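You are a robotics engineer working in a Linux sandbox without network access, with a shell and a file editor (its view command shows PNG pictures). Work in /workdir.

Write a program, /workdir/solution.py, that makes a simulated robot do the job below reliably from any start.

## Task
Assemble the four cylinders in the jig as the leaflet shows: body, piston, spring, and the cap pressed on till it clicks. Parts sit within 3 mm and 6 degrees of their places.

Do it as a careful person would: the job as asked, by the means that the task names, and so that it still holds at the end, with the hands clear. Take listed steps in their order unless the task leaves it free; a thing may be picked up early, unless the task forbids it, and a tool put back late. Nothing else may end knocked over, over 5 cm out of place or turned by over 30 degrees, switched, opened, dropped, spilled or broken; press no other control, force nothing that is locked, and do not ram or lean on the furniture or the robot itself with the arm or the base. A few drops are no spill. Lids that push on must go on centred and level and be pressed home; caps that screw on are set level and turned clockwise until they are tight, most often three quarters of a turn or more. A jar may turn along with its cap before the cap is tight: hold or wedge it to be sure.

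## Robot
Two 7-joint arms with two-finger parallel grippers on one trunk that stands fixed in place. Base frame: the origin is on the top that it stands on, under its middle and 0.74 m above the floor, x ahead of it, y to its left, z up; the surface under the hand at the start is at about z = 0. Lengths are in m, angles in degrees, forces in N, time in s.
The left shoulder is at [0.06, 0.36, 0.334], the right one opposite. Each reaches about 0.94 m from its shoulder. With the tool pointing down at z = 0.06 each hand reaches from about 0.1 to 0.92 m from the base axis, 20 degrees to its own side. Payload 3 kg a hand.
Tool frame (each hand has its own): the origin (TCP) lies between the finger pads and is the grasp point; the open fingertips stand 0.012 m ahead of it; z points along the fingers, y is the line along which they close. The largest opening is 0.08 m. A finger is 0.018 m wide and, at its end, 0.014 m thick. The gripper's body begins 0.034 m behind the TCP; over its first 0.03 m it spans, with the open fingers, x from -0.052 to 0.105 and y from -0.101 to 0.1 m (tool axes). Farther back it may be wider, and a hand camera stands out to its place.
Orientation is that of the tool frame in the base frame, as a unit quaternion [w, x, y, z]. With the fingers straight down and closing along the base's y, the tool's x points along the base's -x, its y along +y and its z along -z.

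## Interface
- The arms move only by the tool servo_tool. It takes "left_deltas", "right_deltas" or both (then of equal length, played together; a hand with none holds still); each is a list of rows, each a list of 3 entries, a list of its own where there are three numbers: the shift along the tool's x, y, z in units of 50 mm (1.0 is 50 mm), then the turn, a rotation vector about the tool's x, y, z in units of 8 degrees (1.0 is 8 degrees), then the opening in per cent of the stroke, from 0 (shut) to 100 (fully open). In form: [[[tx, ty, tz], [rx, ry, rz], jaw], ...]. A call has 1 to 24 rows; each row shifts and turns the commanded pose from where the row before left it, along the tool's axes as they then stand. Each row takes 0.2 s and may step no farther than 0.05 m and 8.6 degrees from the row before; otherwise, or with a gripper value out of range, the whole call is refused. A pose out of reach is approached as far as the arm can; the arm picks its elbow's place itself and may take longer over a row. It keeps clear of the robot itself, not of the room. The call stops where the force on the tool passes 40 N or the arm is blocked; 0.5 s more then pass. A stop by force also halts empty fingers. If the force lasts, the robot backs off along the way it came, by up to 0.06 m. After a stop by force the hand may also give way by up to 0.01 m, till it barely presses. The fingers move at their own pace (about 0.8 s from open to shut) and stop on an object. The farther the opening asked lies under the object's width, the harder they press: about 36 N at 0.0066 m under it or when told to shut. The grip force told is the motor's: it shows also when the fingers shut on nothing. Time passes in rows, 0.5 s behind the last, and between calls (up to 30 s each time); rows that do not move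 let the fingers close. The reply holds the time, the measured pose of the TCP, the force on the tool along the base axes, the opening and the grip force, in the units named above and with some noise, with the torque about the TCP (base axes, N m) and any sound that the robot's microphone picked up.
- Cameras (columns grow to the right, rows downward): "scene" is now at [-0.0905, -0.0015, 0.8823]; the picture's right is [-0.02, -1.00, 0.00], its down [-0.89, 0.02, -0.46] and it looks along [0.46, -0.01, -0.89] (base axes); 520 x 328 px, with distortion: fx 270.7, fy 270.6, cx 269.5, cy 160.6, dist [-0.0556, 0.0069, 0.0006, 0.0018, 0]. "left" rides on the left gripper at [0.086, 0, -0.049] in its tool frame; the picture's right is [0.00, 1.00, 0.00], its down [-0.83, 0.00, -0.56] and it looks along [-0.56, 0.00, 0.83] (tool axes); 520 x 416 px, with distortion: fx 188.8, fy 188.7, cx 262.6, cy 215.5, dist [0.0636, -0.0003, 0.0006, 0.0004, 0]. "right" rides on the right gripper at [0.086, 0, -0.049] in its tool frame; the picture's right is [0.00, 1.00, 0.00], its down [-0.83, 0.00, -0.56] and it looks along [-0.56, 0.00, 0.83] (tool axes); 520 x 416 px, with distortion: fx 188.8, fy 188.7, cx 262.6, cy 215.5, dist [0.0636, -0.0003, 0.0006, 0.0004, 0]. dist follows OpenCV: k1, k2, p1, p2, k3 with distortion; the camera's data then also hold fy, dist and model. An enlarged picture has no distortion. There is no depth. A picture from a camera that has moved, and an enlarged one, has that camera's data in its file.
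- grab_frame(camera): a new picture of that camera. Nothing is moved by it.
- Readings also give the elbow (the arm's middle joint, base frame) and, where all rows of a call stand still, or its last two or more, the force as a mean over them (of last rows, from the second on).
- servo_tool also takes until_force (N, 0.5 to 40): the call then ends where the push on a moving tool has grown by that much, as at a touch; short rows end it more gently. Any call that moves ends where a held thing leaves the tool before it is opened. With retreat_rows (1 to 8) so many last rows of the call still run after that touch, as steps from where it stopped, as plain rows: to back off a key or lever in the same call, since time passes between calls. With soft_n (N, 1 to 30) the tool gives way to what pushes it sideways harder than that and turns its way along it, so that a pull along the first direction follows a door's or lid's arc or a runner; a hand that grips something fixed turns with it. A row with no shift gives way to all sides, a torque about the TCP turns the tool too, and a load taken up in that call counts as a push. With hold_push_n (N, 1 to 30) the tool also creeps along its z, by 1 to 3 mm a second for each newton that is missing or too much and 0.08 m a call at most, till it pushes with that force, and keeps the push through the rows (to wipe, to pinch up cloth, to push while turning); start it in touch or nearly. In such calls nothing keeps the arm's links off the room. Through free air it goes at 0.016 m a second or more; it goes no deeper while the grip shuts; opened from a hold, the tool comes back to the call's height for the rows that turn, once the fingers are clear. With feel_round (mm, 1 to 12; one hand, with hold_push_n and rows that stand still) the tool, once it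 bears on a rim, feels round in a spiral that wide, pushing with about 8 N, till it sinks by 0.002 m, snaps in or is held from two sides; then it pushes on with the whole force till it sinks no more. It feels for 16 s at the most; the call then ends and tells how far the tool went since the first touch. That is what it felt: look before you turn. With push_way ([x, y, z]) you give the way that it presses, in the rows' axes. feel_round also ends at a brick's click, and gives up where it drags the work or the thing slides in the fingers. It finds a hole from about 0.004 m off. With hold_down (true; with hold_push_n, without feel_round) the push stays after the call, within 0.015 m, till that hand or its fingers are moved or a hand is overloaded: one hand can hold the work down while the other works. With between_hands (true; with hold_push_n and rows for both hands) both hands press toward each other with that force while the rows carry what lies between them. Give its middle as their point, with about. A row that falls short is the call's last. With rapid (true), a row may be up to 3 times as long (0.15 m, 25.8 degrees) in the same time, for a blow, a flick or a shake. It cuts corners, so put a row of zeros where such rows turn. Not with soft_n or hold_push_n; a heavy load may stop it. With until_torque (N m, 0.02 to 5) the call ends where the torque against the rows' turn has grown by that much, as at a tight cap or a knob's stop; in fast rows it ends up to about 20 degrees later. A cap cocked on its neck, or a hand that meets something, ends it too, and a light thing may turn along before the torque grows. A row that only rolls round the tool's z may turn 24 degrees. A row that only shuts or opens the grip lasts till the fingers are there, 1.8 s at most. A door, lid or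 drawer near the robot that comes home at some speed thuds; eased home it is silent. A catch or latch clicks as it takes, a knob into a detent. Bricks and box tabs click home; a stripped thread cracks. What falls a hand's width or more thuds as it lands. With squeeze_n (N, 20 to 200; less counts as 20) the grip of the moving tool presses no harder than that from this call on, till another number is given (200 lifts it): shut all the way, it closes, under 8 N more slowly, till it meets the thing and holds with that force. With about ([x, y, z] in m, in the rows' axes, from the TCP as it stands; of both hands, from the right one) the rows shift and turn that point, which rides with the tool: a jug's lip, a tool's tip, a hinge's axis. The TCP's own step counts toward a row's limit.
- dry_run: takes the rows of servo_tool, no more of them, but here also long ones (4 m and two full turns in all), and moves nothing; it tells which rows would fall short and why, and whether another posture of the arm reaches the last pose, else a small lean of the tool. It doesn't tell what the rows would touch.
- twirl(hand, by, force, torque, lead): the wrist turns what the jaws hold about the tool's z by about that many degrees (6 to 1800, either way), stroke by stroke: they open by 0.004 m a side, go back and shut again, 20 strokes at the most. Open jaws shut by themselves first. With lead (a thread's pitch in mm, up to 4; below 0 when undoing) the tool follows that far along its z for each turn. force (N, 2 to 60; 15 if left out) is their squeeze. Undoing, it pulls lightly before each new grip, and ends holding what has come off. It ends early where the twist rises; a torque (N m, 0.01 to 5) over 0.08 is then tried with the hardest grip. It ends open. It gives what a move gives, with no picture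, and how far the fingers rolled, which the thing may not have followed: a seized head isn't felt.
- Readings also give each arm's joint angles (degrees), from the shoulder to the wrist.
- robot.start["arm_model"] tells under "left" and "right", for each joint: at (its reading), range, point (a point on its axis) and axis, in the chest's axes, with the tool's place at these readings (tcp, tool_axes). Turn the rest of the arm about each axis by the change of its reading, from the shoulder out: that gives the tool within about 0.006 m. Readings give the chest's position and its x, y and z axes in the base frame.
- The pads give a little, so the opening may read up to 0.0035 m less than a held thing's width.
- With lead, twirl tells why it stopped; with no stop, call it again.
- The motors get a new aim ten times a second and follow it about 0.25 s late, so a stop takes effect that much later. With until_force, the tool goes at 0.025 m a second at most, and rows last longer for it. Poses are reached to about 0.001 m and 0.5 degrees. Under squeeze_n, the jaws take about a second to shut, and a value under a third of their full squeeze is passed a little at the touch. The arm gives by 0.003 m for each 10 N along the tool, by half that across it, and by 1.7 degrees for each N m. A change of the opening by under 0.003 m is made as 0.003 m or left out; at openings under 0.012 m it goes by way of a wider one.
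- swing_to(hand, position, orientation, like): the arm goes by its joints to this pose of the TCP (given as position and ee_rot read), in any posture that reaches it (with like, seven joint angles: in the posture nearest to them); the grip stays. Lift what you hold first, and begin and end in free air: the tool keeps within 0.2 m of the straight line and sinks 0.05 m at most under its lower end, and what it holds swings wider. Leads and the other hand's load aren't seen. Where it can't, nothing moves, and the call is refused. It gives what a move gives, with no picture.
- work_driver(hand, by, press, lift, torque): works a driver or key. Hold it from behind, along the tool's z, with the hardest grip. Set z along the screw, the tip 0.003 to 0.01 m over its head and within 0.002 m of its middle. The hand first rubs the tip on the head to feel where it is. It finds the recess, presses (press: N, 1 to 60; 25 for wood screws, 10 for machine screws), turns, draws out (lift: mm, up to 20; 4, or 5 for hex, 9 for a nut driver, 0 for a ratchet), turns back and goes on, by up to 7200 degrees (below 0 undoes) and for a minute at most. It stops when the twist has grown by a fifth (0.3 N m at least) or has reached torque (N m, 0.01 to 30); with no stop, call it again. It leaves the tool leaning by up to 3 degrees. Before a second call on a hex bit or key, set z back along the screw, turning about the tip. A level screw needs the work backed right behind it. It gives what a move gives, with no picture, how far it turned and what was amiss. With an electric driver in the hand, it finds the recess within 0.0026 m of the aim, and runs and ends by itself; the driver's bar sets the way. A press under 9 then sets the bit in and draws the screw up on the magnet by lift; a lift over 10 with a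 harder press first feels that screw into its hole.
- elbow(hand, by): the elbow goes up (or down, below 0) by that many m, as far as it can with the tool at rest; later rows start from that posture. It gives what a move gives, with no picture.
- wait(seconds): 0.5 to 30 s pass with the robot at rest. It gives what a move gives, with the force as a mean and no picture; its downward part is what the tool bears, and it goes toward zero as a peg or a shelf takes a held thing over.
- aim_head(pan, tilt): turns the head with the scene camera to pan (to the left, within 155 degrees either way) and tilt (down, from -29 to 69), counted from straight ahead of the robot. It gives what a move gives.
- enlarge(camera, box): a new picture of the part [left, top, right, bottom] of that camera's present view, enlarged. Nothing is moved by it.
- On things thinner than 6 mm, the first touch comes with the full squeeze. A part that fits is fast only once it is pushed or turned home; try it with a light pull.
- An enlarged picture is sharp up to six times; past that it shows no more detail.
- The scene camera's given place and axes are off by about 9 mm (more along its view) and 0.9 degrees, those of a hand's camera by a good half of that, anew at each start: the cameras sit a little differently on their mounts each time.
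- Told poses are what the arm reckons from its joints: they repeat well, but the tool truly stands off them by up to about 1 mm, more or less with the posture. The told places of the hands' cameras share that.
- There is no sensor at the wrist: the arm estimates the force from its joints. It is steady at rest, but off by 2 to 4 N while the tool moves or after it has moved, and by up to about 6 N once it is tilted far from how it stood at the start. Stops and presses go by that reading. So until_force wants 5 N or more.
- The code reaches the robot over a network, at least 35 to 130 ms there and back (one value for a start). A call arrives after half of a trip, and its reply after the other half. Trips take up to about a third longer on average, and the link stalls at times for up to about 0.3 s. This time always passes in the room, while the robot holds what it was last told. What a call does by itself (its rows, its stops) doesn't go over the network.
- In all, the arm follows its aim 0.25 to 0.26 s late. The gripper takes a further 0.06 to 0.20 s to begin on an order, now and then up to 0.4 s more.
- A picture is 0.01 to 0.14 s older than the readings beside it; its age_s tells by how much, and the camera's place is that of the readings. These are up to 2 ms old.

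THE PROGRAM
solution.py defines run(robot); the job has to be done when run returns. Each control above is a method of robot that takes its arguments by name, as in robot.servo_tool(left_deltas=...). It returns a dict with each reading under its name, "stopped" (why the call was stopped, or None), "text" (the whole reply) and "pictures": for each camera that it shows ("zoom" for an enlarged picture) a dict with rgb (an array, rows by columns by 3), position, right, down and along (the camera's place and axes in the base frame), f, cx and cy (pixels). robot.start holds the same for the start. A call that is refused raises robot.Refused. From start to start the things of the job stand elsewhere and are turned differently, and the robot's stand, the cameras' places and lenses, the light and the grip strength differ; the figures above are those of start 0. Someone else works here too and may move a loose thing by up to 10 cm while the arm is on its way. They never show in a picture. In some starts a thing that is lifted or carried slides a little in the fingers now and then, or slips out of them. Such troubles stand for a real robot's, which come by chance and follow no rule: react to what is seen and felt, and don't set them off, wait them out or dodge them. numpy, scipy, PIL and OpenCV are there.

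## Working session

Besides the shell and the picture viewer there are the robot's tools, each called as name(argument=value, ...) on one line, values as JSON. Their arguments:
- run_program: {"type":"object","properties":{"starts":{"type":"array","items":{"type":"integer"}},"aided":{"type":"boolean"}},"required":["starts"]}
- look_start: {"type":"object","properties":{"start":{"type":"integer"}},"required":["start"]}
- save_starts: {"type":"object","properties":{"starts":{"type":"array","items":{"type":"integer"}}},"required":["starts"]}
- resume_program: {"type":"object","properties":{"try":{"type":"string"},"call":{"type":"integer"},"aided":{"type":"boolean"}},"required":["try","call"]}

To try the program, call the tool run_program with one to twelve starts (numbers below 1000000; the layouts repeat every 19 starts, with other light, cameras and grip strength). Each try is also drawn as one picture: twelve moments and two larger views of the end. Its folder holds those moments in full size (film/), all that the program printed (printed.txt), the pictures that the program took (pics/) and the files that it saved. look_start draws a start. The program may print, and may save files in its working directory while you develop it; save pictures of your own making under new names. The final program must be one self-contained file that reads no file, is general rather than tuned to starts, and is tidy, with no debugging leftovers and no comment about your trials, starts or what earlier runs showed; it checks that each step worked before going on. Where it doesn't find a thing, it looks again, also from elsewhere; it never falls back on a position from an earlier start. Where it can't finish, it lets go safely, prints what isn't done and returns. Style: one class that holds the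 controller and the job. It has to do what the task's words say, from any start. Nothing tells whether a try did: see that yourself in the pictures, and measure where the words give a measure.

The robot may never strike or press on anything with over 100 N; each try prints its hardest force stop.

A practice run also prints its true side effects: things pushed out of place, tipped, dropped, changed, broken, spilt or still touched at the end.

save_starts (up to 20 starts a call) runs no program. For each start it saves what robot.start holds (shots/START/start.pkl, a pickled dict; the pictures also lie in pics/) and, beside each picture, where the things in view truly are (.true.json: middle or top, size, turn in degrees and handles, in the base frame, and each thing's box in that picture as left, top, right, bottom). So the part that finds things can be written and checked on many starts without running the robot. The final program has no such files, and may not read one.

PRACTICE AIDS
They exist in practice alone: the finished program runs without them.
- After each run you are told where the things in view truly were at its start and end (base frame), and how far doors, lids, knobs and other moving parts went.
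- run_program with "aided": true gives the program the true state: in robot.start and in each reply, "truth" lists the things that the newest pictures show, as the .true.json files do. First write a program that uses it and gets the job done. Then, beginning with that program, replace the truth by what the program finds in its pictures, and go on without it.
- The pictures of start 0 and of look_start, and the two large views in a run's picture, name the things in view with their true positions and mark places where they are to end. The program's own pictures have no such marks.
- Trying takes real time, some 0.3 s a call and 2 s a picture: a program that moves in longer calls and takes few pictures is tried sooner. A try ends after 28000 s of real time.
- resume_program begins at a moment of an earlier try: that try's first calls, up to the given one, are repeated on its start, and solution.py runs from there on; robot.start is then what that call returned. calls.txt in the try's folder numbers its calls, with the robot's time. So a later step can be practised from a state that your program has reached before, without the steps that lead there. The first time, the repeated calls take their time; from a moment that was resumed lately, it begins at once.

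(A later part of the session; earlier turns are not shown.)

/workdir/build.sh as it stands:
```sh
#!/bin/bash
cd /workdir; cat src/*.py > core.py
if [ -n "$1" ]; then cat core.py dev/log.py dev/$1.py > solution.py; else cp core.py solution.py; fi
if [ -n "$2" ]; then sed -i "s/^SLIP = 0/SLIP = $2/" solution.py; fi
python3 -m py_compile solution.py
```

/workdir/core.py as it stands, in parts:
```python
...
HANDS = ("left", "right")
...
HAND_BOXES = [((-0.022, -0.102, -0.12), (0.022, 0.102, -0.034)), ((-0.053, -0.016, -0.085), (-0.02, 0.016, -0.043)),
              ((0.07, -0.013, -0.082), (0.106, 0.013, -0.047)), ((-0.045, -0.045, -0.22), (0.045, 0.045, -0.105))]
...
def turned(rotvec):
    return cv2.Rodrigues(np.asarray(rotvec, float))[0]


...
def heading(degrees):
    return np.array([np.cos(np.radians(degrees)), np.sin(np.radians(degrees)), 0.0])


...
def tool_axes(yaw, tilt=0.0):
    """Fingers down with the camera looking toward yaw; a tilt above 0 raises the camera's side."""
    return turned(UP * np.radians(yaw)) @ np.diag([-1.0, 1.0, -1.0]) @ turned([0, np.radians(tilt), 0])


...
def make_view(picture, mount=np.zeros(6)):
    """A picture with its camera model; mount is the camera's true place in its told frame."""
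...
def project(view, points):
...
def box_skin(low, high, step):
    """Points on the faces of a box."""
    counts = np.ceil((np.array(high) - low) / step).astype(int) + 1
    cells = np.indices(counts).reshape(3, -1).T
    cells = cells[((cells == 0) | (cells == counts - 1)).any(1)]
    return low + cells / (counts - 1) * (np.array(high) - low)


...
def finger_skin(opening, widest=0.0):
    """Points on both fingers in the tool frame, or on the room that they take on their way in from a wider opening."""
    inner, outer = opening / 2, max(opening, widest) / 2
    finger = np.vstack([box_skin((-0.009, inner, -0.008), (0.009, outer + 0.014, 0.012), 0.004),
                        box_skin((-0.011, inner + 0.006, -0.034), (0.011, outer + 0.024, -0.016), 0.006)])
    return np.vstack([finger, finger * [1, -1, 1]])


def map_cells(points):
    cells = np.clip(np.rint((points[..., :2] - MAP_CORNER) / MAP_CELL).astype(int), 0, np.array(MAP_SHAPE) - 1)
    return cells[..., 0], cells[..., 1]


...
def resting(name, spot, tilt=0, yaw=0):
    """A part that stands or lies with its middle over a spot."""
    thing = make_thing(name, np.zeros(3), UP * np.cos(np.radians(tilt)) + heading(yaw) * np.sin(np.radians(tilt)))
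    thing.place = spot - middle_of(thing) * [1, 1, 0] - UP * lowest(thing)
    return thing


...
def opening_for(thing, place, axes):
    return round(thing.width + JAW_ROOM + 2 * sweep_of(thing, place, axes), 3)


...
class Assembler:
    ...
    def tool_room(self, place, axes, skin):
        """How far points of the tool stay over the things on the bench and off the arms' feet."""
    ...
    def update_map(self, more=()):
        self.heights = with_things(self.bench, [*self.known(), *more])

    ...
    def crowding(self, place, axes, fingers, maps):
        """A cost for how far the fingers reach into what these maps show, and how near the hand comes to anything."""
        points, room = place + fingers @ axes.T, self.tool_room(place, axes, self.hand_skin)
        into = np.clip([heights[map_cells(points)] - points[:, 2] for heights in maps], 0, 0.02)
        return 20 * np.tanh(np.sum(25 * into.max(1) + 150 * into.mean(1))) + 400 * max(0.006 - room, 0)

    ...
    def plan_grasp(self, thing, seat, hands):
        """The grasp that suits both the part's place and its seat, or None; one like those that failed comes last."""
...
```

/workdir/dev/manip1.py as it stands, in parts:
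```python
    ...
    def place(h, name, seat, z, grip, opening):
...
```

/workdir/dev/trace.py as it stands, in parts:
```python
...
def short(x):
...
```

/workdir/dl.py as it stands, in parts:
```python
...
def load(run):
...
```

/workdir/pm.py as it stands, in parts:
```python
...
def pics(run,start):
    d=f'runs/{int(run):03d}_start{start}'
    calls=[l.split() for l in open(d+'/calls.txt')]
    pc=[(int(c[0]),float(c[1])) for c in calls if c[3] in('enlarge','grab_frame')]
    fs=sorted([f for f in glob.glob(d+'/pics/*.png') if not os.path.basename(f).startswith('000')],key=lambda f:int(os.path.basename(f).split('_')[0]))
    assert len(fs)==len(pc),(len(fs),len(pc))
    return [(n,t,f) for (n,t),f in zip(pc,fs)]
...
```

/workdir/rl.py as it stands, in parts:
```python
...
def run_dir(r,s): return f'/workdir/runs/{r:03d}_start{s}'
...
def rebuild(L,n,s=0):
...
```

resume_program(try="038_start207", call=357, aided=true)

```text
start 207: the program ran to its end; ended at 548 s after 4 calls; force stops 0; side effects: none; picture: runs/041_start207/film.png
truly, at the start (base frame, m): black cylinder body middle [0.377, 0.178, 0.041], turned -95.0 degrees; small silver piston middle [0.372, -0.211, 0.024], turned -76.0 degrees; red cylinder body middle [0.394, 0.329, 0.017], turned -84.0 degrees; large black piston middle [0.255, -0.239, 0.024], turned -76.0 degrees; return spring middle [0.343, 0.042, 0.007], turned 179.0 degrees; silver cylinder body middle [0.251, 0.315, 0.017], turned -84.0 degrees; large black piston middle [0.43, -0.197, 0.024], turned -76.0 degrees; return spring middle [0.484, 0.092, 0.007], turned 16.0 degrees; black cylinder body middle [0.323, 0.322, 0.017], turned -84.0 degrees; small silver piston middle [0.313, -0.225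, 0.024], turned -76.0 degrees; blue end cap middle [0.349, -0.402, 0.01], turned -80.0 degrees; blue end cap middle [0.416, -0.391, 0.01], turned -80.0 degrees; blue end cap middle [0.483, -0.38, 0.01], turned -80.0 degrees; blue end cap middle [0.551, -0.368, 0.01], turned -80.0 degrees; leaflet middle [0.642, -0.078, 0.133], turned -91.0 degrees; spring holder middle [0.413, -0.02, 0.009], turned -90.0 degrees
truly, at the end (base frame, m): black cylinder body middle [0.298, 0.081, 0.027], turned -94.0 degrees; small silver piston middle [0.298, 0.081, 0.037], turned -46.0 degrees; red cylinder body middle [0.298, 0.014, 0.027], turned -53.0 degrees; large black piston middle [0.297, -0.055, 0.037], turned -76.0 degrees; silver cylinder body middle [0.298, -0.054, 0.027], turned -81.0 degrees; large black piston middle [0.298, 0.014, 0.037], turned -30.0 degrees; return spring middle [0.513, 0.128, 0.007], turned -30.0 degrees; black cylinder body middle [0.299, -0.122, 0.027], turned -58.0 degrees; small silver piston middle [0.299, -0.122, 0.037], turned -61.0 degrees; blue end cap middle [0.349, -0.402, 0.01], turned -80.0 degrees; blue end cap middle [0.416, -0.391, 0.01], turned -80.0 degrees; blue end cap middle [0.483, -0.38, 0.01], turned -80.0 degrees; blue end cap middle [0.551, -0.368, 0.01], turned -80.0 degrees; spring holder middle [0.413, -0.02, 0.009], turned -90.0 degrees; leaflet middle [0.642, -0.078, 0.133], turned -91.0 degrees; long grey tray middle [0.323, 0.322, 0.005], turned -84.0 degrees
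['left_position: [0.4803, 0.1246, 0.0746]', 'left_ee_rot: [-0.18, 0.808, 0.467, 0.311]', 'left_ft_force: [2.3, 0.7, 2.4]', 'left_opening: 0.0799', 'right_position: [0.3533, -0.3602, 0.6867]', 'right_ee_rot: [0.002, 0.002, 1.0, 0.002]', 'right_ft_force: [-2.2, 2.6, -0.6]', 'right_opening: 0.0248'] None
[('return spring', [0.513, 0.128, 0.007], 90, -30.0), ('spring holder', [0.413, -0.02, 0.009], 0, -90.0), ('leaflet', [0.642, -0.078, 0.133], 0, -91.0)]
[('return spring', [0.513, 0.128, 0.007], 90, -30.0), ('spring holder', [0.413, -0.02, 0.009], 0, -90.0), ('leaflet', [0.642, -0.078, 0.133], 0, -91.0)]
[('return spring', [0.513, 0.128, 0.007], 90, -30.0), ('spring holder', [0.413, -0.02, 0.009], 0, -90.0), ('leaflet', [0.642, -0.078, 0.133], 0, -91.0)]
```

```bash
cd /workdir && cat > t106.py <<'E'
from rl import *
L=load(run_dir(39,207)); a=rebuild(L,420,207); a.parts=[]; a.update_map()
th=resting('spring',np.array([0.513,0.128,0]),90,-30+90)
for yaw in (-30,60):
  th=resting('spring',np.array([0.513,0.128,0]),90,yaw); a.failed_grasps=[]
  for k in range(4):
    ch=a.plan_grasp(th,3,HANDS)
    if ch is None: print(None); break
    h=th; print(yaw,short(ch[:3]),'crowd %.1f'%a.crowding(*ch[1:3],finger_skin(h.width,opening_for(h,*ch[1:3])),[a.heights]),'room %.1f'%(1e3*a.tool_room(*ch[1:3],a.hand_skin)),'open',opening_for(h,*ch[1:3])); a.failed_grasps.append(ch)
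xs=np.arange(0.33,0.62,0.015); ys=np.arange(0.09,0.24,0.01)
print('    ',*['%4d'%round(y*1e3) for y in ys])
for x in xs: print('%4d'%round(x*1e3),*['%4d'%round(1e3*a.bench[map_cells(np.array([x,y,0]))]) for y in ys])
E
python3 t106.py; ls runs/041_start207/pics; python3 - <<'E'
import cv2,glob,numpy as np
fs=sorted(glob.glob('/workdir/runs/041_start207/pics/*.png'))
a=cv2.imread([f for f in fs if 'left' in f][-1]); b=cv2.imread([f for f in fs if 'zoom' in f][-1])
from pm import pics
P={n:f for n,t,f in pics(38,207)}
ims=[a,b,cv2.imread(P[414]),cv2.imread(P[424])]
ims=[cv2.resize(i,(640,480)) for i in ims]
cv2.imwrite('/workdir/o.png',np.vstack([np.hstack(ims[:2]),np.hstack(ims[2:])]))
E
```

```text
-30 [left, [487.0, 134.9, 17.2], R(yaw -120 tilt 42)] crowd 26.3 room -12.2 open 0.079
-30 [left, [508.1, 123.1, 17.2], R(yaw -135 tilt 42)] crowd 28.8 room -22.0 open 0.027
-30 [right, [487.0, 134.9, 17.2], R(yaw -120 tilt 42)] crowd 26.3 room -12.2 open 0.079
-30 [right, [522.2, 102.7, 17.2], R(yaw -145 tilt 42)] crowd 31.4 room -30.4 open 0.079
60 [left, [508.1, 123.1, 17.2], R(yaw -135 tilt 42)] crowd 28.8 room -22.0 open 0.027
60 [right, [487.0, 134.9, 17.2], R(yaw -120 tilt 42)] crowd 26.3 room -12.2 open 0.079
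60 [left, [487.0, 134.9, 17.2], R(yaw -120 tilt 42)] crowd 26.3 room -12.2 open 0.079
60 [right, [522.2, 102.7, 17.2], R(yaw -145 tilt 42)] crowd 31.4 room -30.4 open 0.079
       90  100  110  120  130  140  150  160  170  180  190  200  210  220  230
 330   19   19   19   19    0    0    0    0    0    0    0    0    0    0    0
 345    0    0    0    0    0    0   40   40   40   40   40   40   40    0    0
 360    0    0    0    0    0    0   40   40   40   40   40   40   40    0    0
 375    0    0    0    0    0    0   40   40   40   40   40   40   40    0    0
 390    0    0    0    0    0    0   40   40   40   40   40   40   40    0    0
 405    0    0    0    0    0    0   40   40   40   40   40   40   40    0    0
 420    0    0    0    0    0    0   44   44   44   44   44   44   44    0    0
 435    0    0    0    0    0    0   53   53   53   52   52   52   52    0    0
 450    0    0    0    0    0    0   61   61   61   61   61   61   61    0    0
 465    0    0    0    0    0    0   70   69   69   69   69   69   69    0    0
 480    0    0    0    0    0    0   78   78   78   78   78   78   78    0    0
 495    0    0    0    0    0    0   86   86   86   86   86   86   86    0    0
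 510    0    0    0    0    0    0   95   95   95   95   95   95   95    0    0
 525    0    0    0    0    0    0  103  103  103  103  103  103  103    0    0
 540    0    0    0    0    0    0  112  112  112  112  112  112  112    0    0
 555   17   17   17   17   17    0  120  120  120  120  120  120  120    0    0
 570   57   57   57   57   57   44    0  129  129  129  129  129    0    0    0
 585   98   98   98   98   98   84    0    0    0    0    0    0    0    0    0
 600  138  138  138  138  138  125    0    0    0    0    0    0    0    0    0
 615  179  179  179  179  179    0    0    0    0    0    0    0    0    0    0
400_left.json
400_left.png
401_right.json
401_right.png
402_scene.json
402_scene.png
403_zoom.json
403_zoom.png
```

View /workdir/o.png

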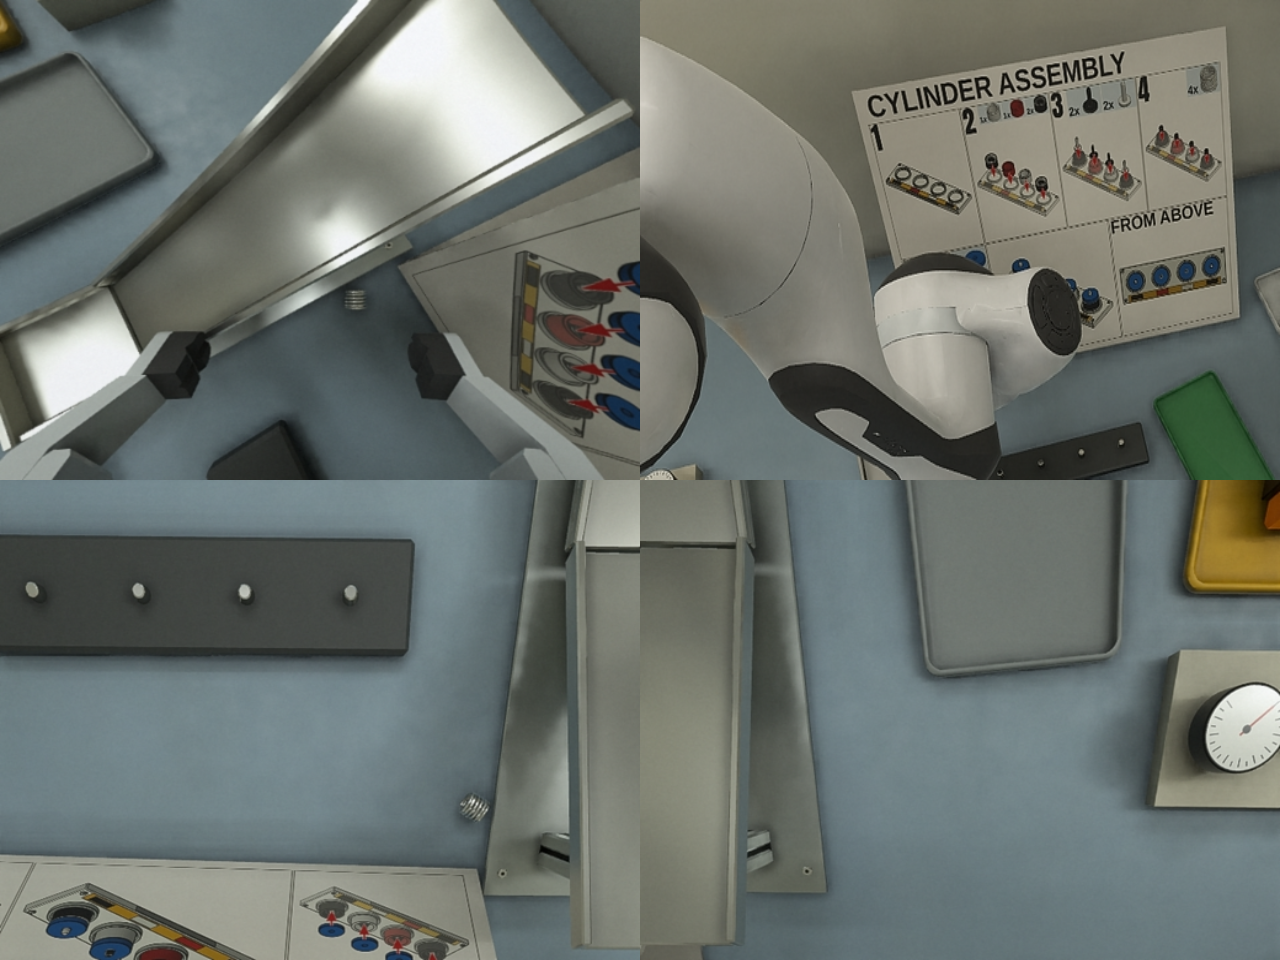

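```bash
cd /workdir && cat > t107.py <<'E'
from rl import *
L=load(run_dir(39,207)); a=rebuild(L,420,207); a.parts=[]; a.update_map()
body=np.vstack([box_skin(low,high,0.006) for low,high in HAND_BOXES])
def best(spot,heights,tips=(0.0023,0.007),rolls=(0,),tilts=(-20,-10,0,15,30,42)):
    a.heights=heights; out=[]
    for yaw,tilt,roll,aside,shift,tip in itertools.product(range(0,360,10),tilts,rolls,(-0.028,-0.014,0,0.014,0.028),(-0.006,0,0.006),tips):
        axes=tool_axes(yaw,tilt)@turned([np.radians(roll),0,0]); op=round(0.024+2*abs(aside),3)
        f=finger_skin(op)@axes.T; place=np.append(spot,tip-f[:,2].min())+heading(yaw)*shift+axes[:,1]*aside*[1,1,0]
        p=place+f; fr=np.min(p[:,2]-heights[map_cells(p)])
        if fr>0: out.append((round(1e3*a.tool_room(place,axes,body),1),yaw,tilt,roll,aside,shift,tip))
    return sorted(out)[::-1][:5]
H=a.heights.copy()
for spot in ([0.513,0.128],[0.53,0.128],[0.50,0.135]):
    print(spot); print(*best(np.array(spot),H),sep='\n'); print(*best(np.array(spot),H,tilts=(50,58,66,74)),sep='\n'); print()
E
python3 t107.py; cat > t108.py <<'E'
from rl import *
L=load(run_dir(39,207)); M={l['hand']:l['mount'] for l in L if l.get('note') and 'mount' in l}
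V=[make_view(l['pic'],M[l['cam']]) for l in L if 'pic' in l and l['n']<120 and l['cam']!='scene' and l['box'] is None]
V=sorted(V,key=lambda v:np.linalg.norm(v.place[:2]-[0.5,0.3]))[:1]+sorted(V,key=lambda v:np.linalg.norm(v.place[:2]-[0.5,-0.45]))[:1]+sorted(V,key=lambda v:np.linalg.norm(v.place[:2]-[0.5,0.04]))[:1]+sorted(V,key=lambda v:np.linalg.norm(v.place[:2]-[0.5,0.43]))[:1]
ims=[]
for v in V:
    im=bgr(v,1.23)
    for slope,col in ((2.7,(0,0,255)),(1.37,(0,255,0))):
        for y in (0.132,-0.288):
            for h in np.arange(0,0.27,0.02):
                u=project(v,np.array([0.548+h/slope,y,h])); cv2.circle(im,tuple(np.int32(u*1.23)),2,col,-1)
    ims.append(im)
cv2.imwrite('o.png',np.vstack([np.hstack(ims[:2]),np.hstack(ims[2:])]))
E
python3 t108.py
```

```text
[0.513, 0.128]



[0.53, 0.128]



[0.5, 0.135]
```

View /workdir/o.png

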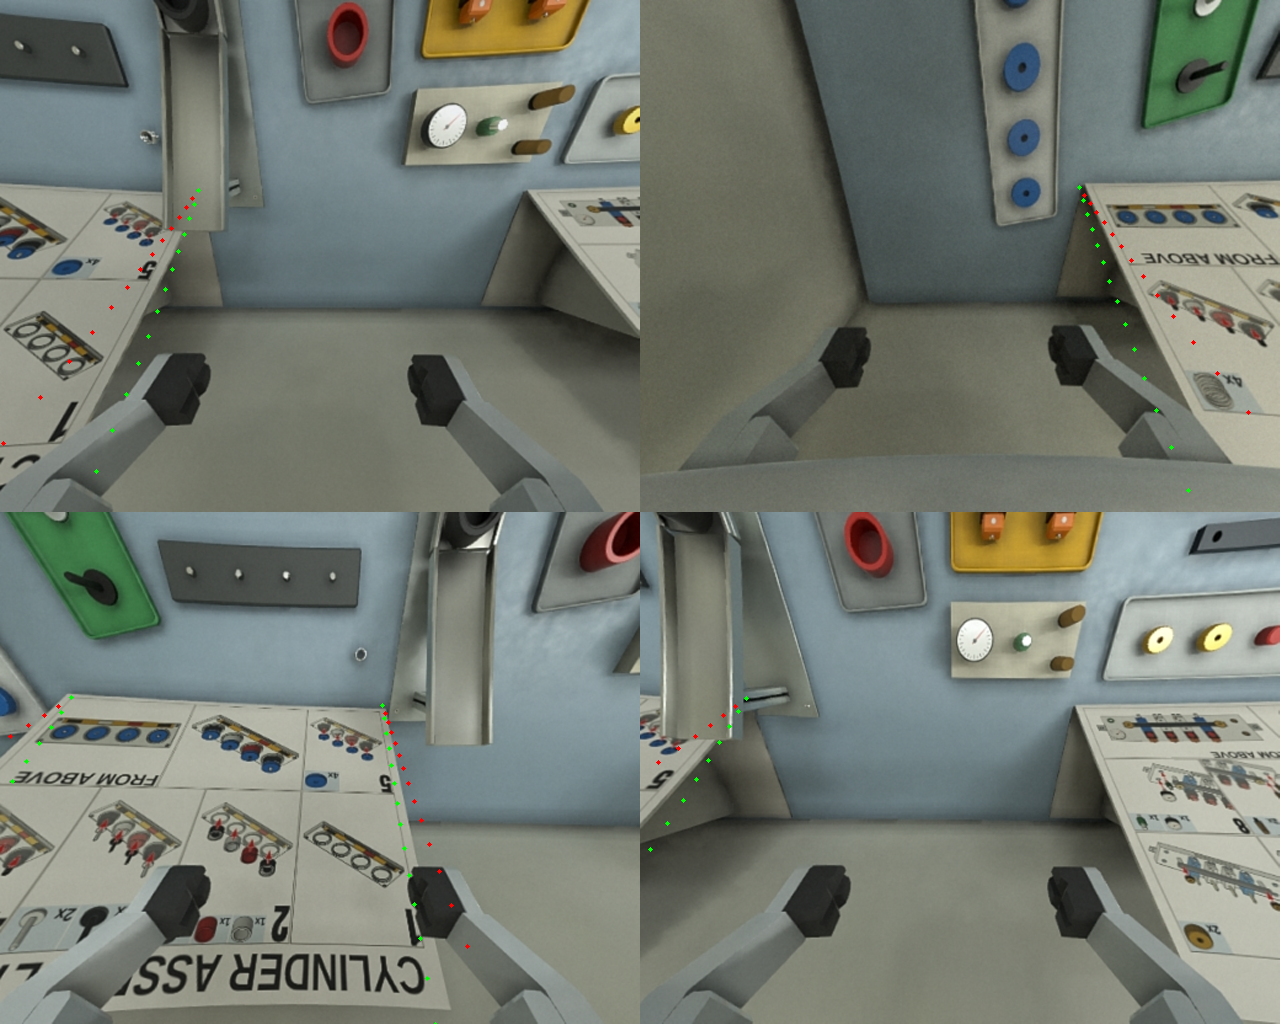

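```bash
cd /workdir && cat > t109.py <<'E'
from rl import *
L=load(run_dir(39,207)); M={l['hand']:l['mount'] for l in L if l.get('note') and 'mount' in l}
V=[make_view(l['pic'],M[l['cam']]) for l in L if 'pic' in l and l['n']<120 and l['cam']!='scene' and l['box'] is not None]
V=[min(V,key=lambda v:np.linalg.norm(v.place[:2]-p)) for p in ([0.5,0.3],[0.5,0.17],[0.5,0.04],[0.35,0.17])]
P=[]
for y in (0.1545,0.2055):
    P+=[[x,y,0.04+(x-0.395)*0.45] for x in np.arange(0.395,0.575,0.01)]+[[x,y,0.04] for x in np.arange(0.345,0.395,0.01)]
Q=[[x,y,0.002] for y in (0.143,0.217) for x in np.arange(0.345,0.56,0.01)]
R=[[0.547+h/1.95,0.131,h+0.002] for h in np.arange(0,0.2,0.01)]
ims=[]
for v in V:
    im=bgr(v,1.23)
    for pts,col in ((P,(0,0,255)),(Q,(0,255,0)),(R,(255,0,0))):
        for u in project(v,np.array(pts)): cv2.circle(im,tuple(np.int32(u*1.23)),2,col,-1)
    ims.append(cv2.resize(im,(600,500)))
cv2.imwrite('o.png',np.vstack([np.hstack(ims[:2]),np.hstack(ims[2:])]))
E
python3 t109.py
```

```text
(no output)
```

View /workdir/o.png

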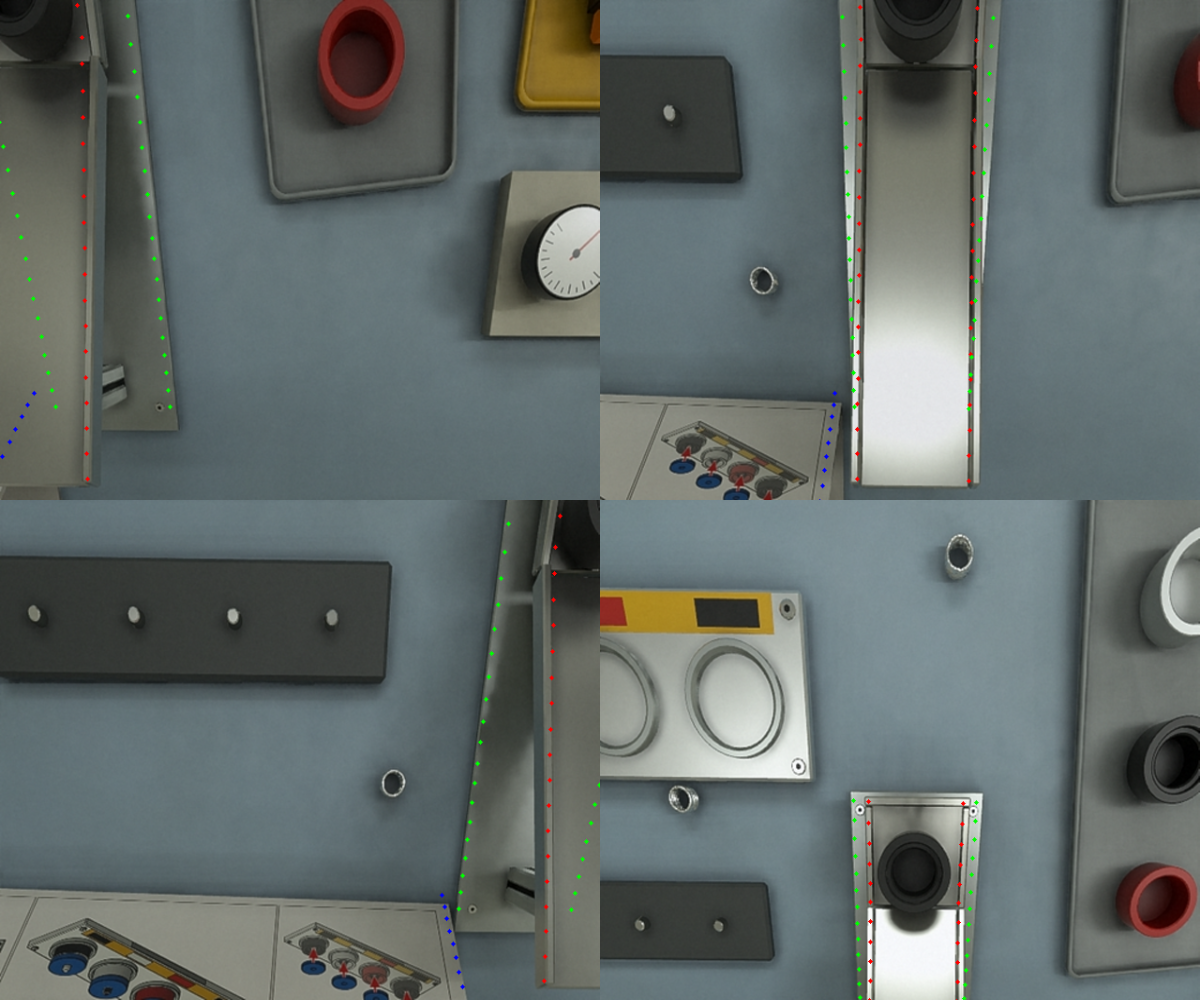

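```bash
cd /workdir && cat > t110.py <<'E'
from rl import *
body=np.vstack([box_skin(low,high,0.007) for low,high in HAND_BOXES])
def dist(p):
    x,y,z=p[...,0],p[...,1],p[...,2]
    top=np.maximum(0.04,0.04+(x-0.395)*0.45); bottom=np.where(x>0.41,top-0.025,0)
    def mx(*d):
        d=np.stack(d); return np.where((d<0).all(0),d.max(0),np.sqrt((np.maximum(d,0)**2).sum(0)))
    ramp=mx(abs(y-0.18)-0.028,(z-top)*0.91,(bottom-z)*.91,0.34-x,x-0.58)
    leaf=mx(y-0.134,(z-(x-0.549)*1.95)*0.456)
    hold=mx(abs(x-0.413)-0.024,abs(y+0.02)-0.105,z-0.018)
    return np.min([ramp,leaf,hold],0)
def best(spot,tilts,rolls=(0,),tips=(0.0025,0.006),asides=(-0.028,-0.014,0,0.014,0.028),shifts=(-0.007,0,0.007)):
    out=[]
    for yaw,tilt,roll in itertools.product(range(0,360,5),tilts,rolls):
        axes=tool_axes(yaw,tilt)@turned([np.radians(roll),0,0]); b=body@axes.T
        for aside,shift,tip in itertools.product(asides,shifts,tips):
            f=finger_skin(round(0.023+2*abs(aside),3))@axes.T; place=np.append(spot,tip-f[:,2].min())+heading(yaw)*shift+axes[:,1]*aside*[1,1,0]
            off=(np.append(spot,0.007)-place)@axes
            if abs(off[0])>0.011 or off[2]>0.013: continue
            r=dist(place+f).min()
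            if r>-0.002:
                p=place+b; out.append((round(1e3*min(r,dist(p).min(),p[:,2].min()),1),yaw,tilt,roll,aside,shift,tip))
    return [tuple(map(float,o)) for o in sorted(out)[::-1][:4]]
spot=np.array(list(map(float,sys.argv[1:3])))
print(spot)
print(*best(spot,(-20,-10,0,15,30,42)),sep='\n'); print('steep'); print(*best(spot,(50,58,66)),sep='\n'); print('roll'); print(*best(spot,(-10,0,15,30,42),(-20,-10,10,20),(0.0025,),(-0.014,0,0.014)),sep='\n')
E
(python3 t110.py 0.513 0.128 > a.txt & python3 t110.py 0.53 0.133 > b.txt; wait; cat a.txt b.txt)
```

```text
[0.513 0.128]
(-3.0, 250.0, 42.0, 0.0, -0.028, 0.007, 0.0025)
(-3.6, 240.0, 42.0, 0.0, -0.014, 0.007, 0.0025)
(-5.1, 240.0, 42.0, 0.0, -0.014, 0.0, 0.006)
(-5.3, 255.0, 30.0, 0.0, -0.028, 0.007, 0.0025)
steep
(-4.3, 245.0, 58.0, 0.0, -0.028, 0.007, 0.006)
(-4.7, 240.0, 50.0, 0.0, -0.014, 0.007, 0.0025)
(-5.4, 250.0, 50.0, 0.0, -0.028, 0.007, 0.0025)
(-5.7, 245.0, 58.0, 0.0, -0.028, 0.007, 0.0025)
roll
(-6.8, 205.0, 42.0, 20.0, 0.0, 0.0, 0.0025)
(-7.5, 320.0, 30.0, -10.0, 0.0, 0.0, 0.0025)
(-7.8, 300.0, 15.0, 10.0, -0.014, 0.0, 0.0025)
(-7.9, 300.0, 15.0, -10.0, 0.014, 0.0, 0.0025)
[0.53  0.133]
(-6.6, 295.0, 15.0, 0.0, -0.028, -0.007, 0.0025)
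(-6.8, 305.0, 15.0, 0.0, -0.028, 0.0, 0.0025)
(-6.8, 300.0, 15.0, 0.0, -0.014, 0.0, 0.006)
(-6.8, 300.0, 15.0, 0.0, -0.028, 0.0, 0.006)
steep
(-9.6, 175.0, 50.0, 0.0, 0.028, 0.0, 0.0025)
(-9.6, 175.0, 50.0, 0.0, 0.014, 0.0, 0.0025)
(-9.6, 175.0, 50.0, 0.0, 0.0, 0.0, 0.0025)
(-9.8, 185.0, 50.0, 0.0, 0.028, 0.007, 0.0025)
roll
(-6.8, 300.0, 15.0, 10.0, -0.014, 0.0, 0.0025)
(-7.0, 300.0, 15.0, -10.0, 0.0, 0.0, 0.0025)
(-7.1, 300.0, 15.0, -10.0, 0.014, 0.0, 0.0025)
(-7.2, 295.0, 15.0, -10.0, 0.0, -0.007, 0.0025)
```

```bash
cd /workdir && ./build.sh trace && python3 lint.py
```

```text
unused method __init__
unused func run
attrs never read []
```

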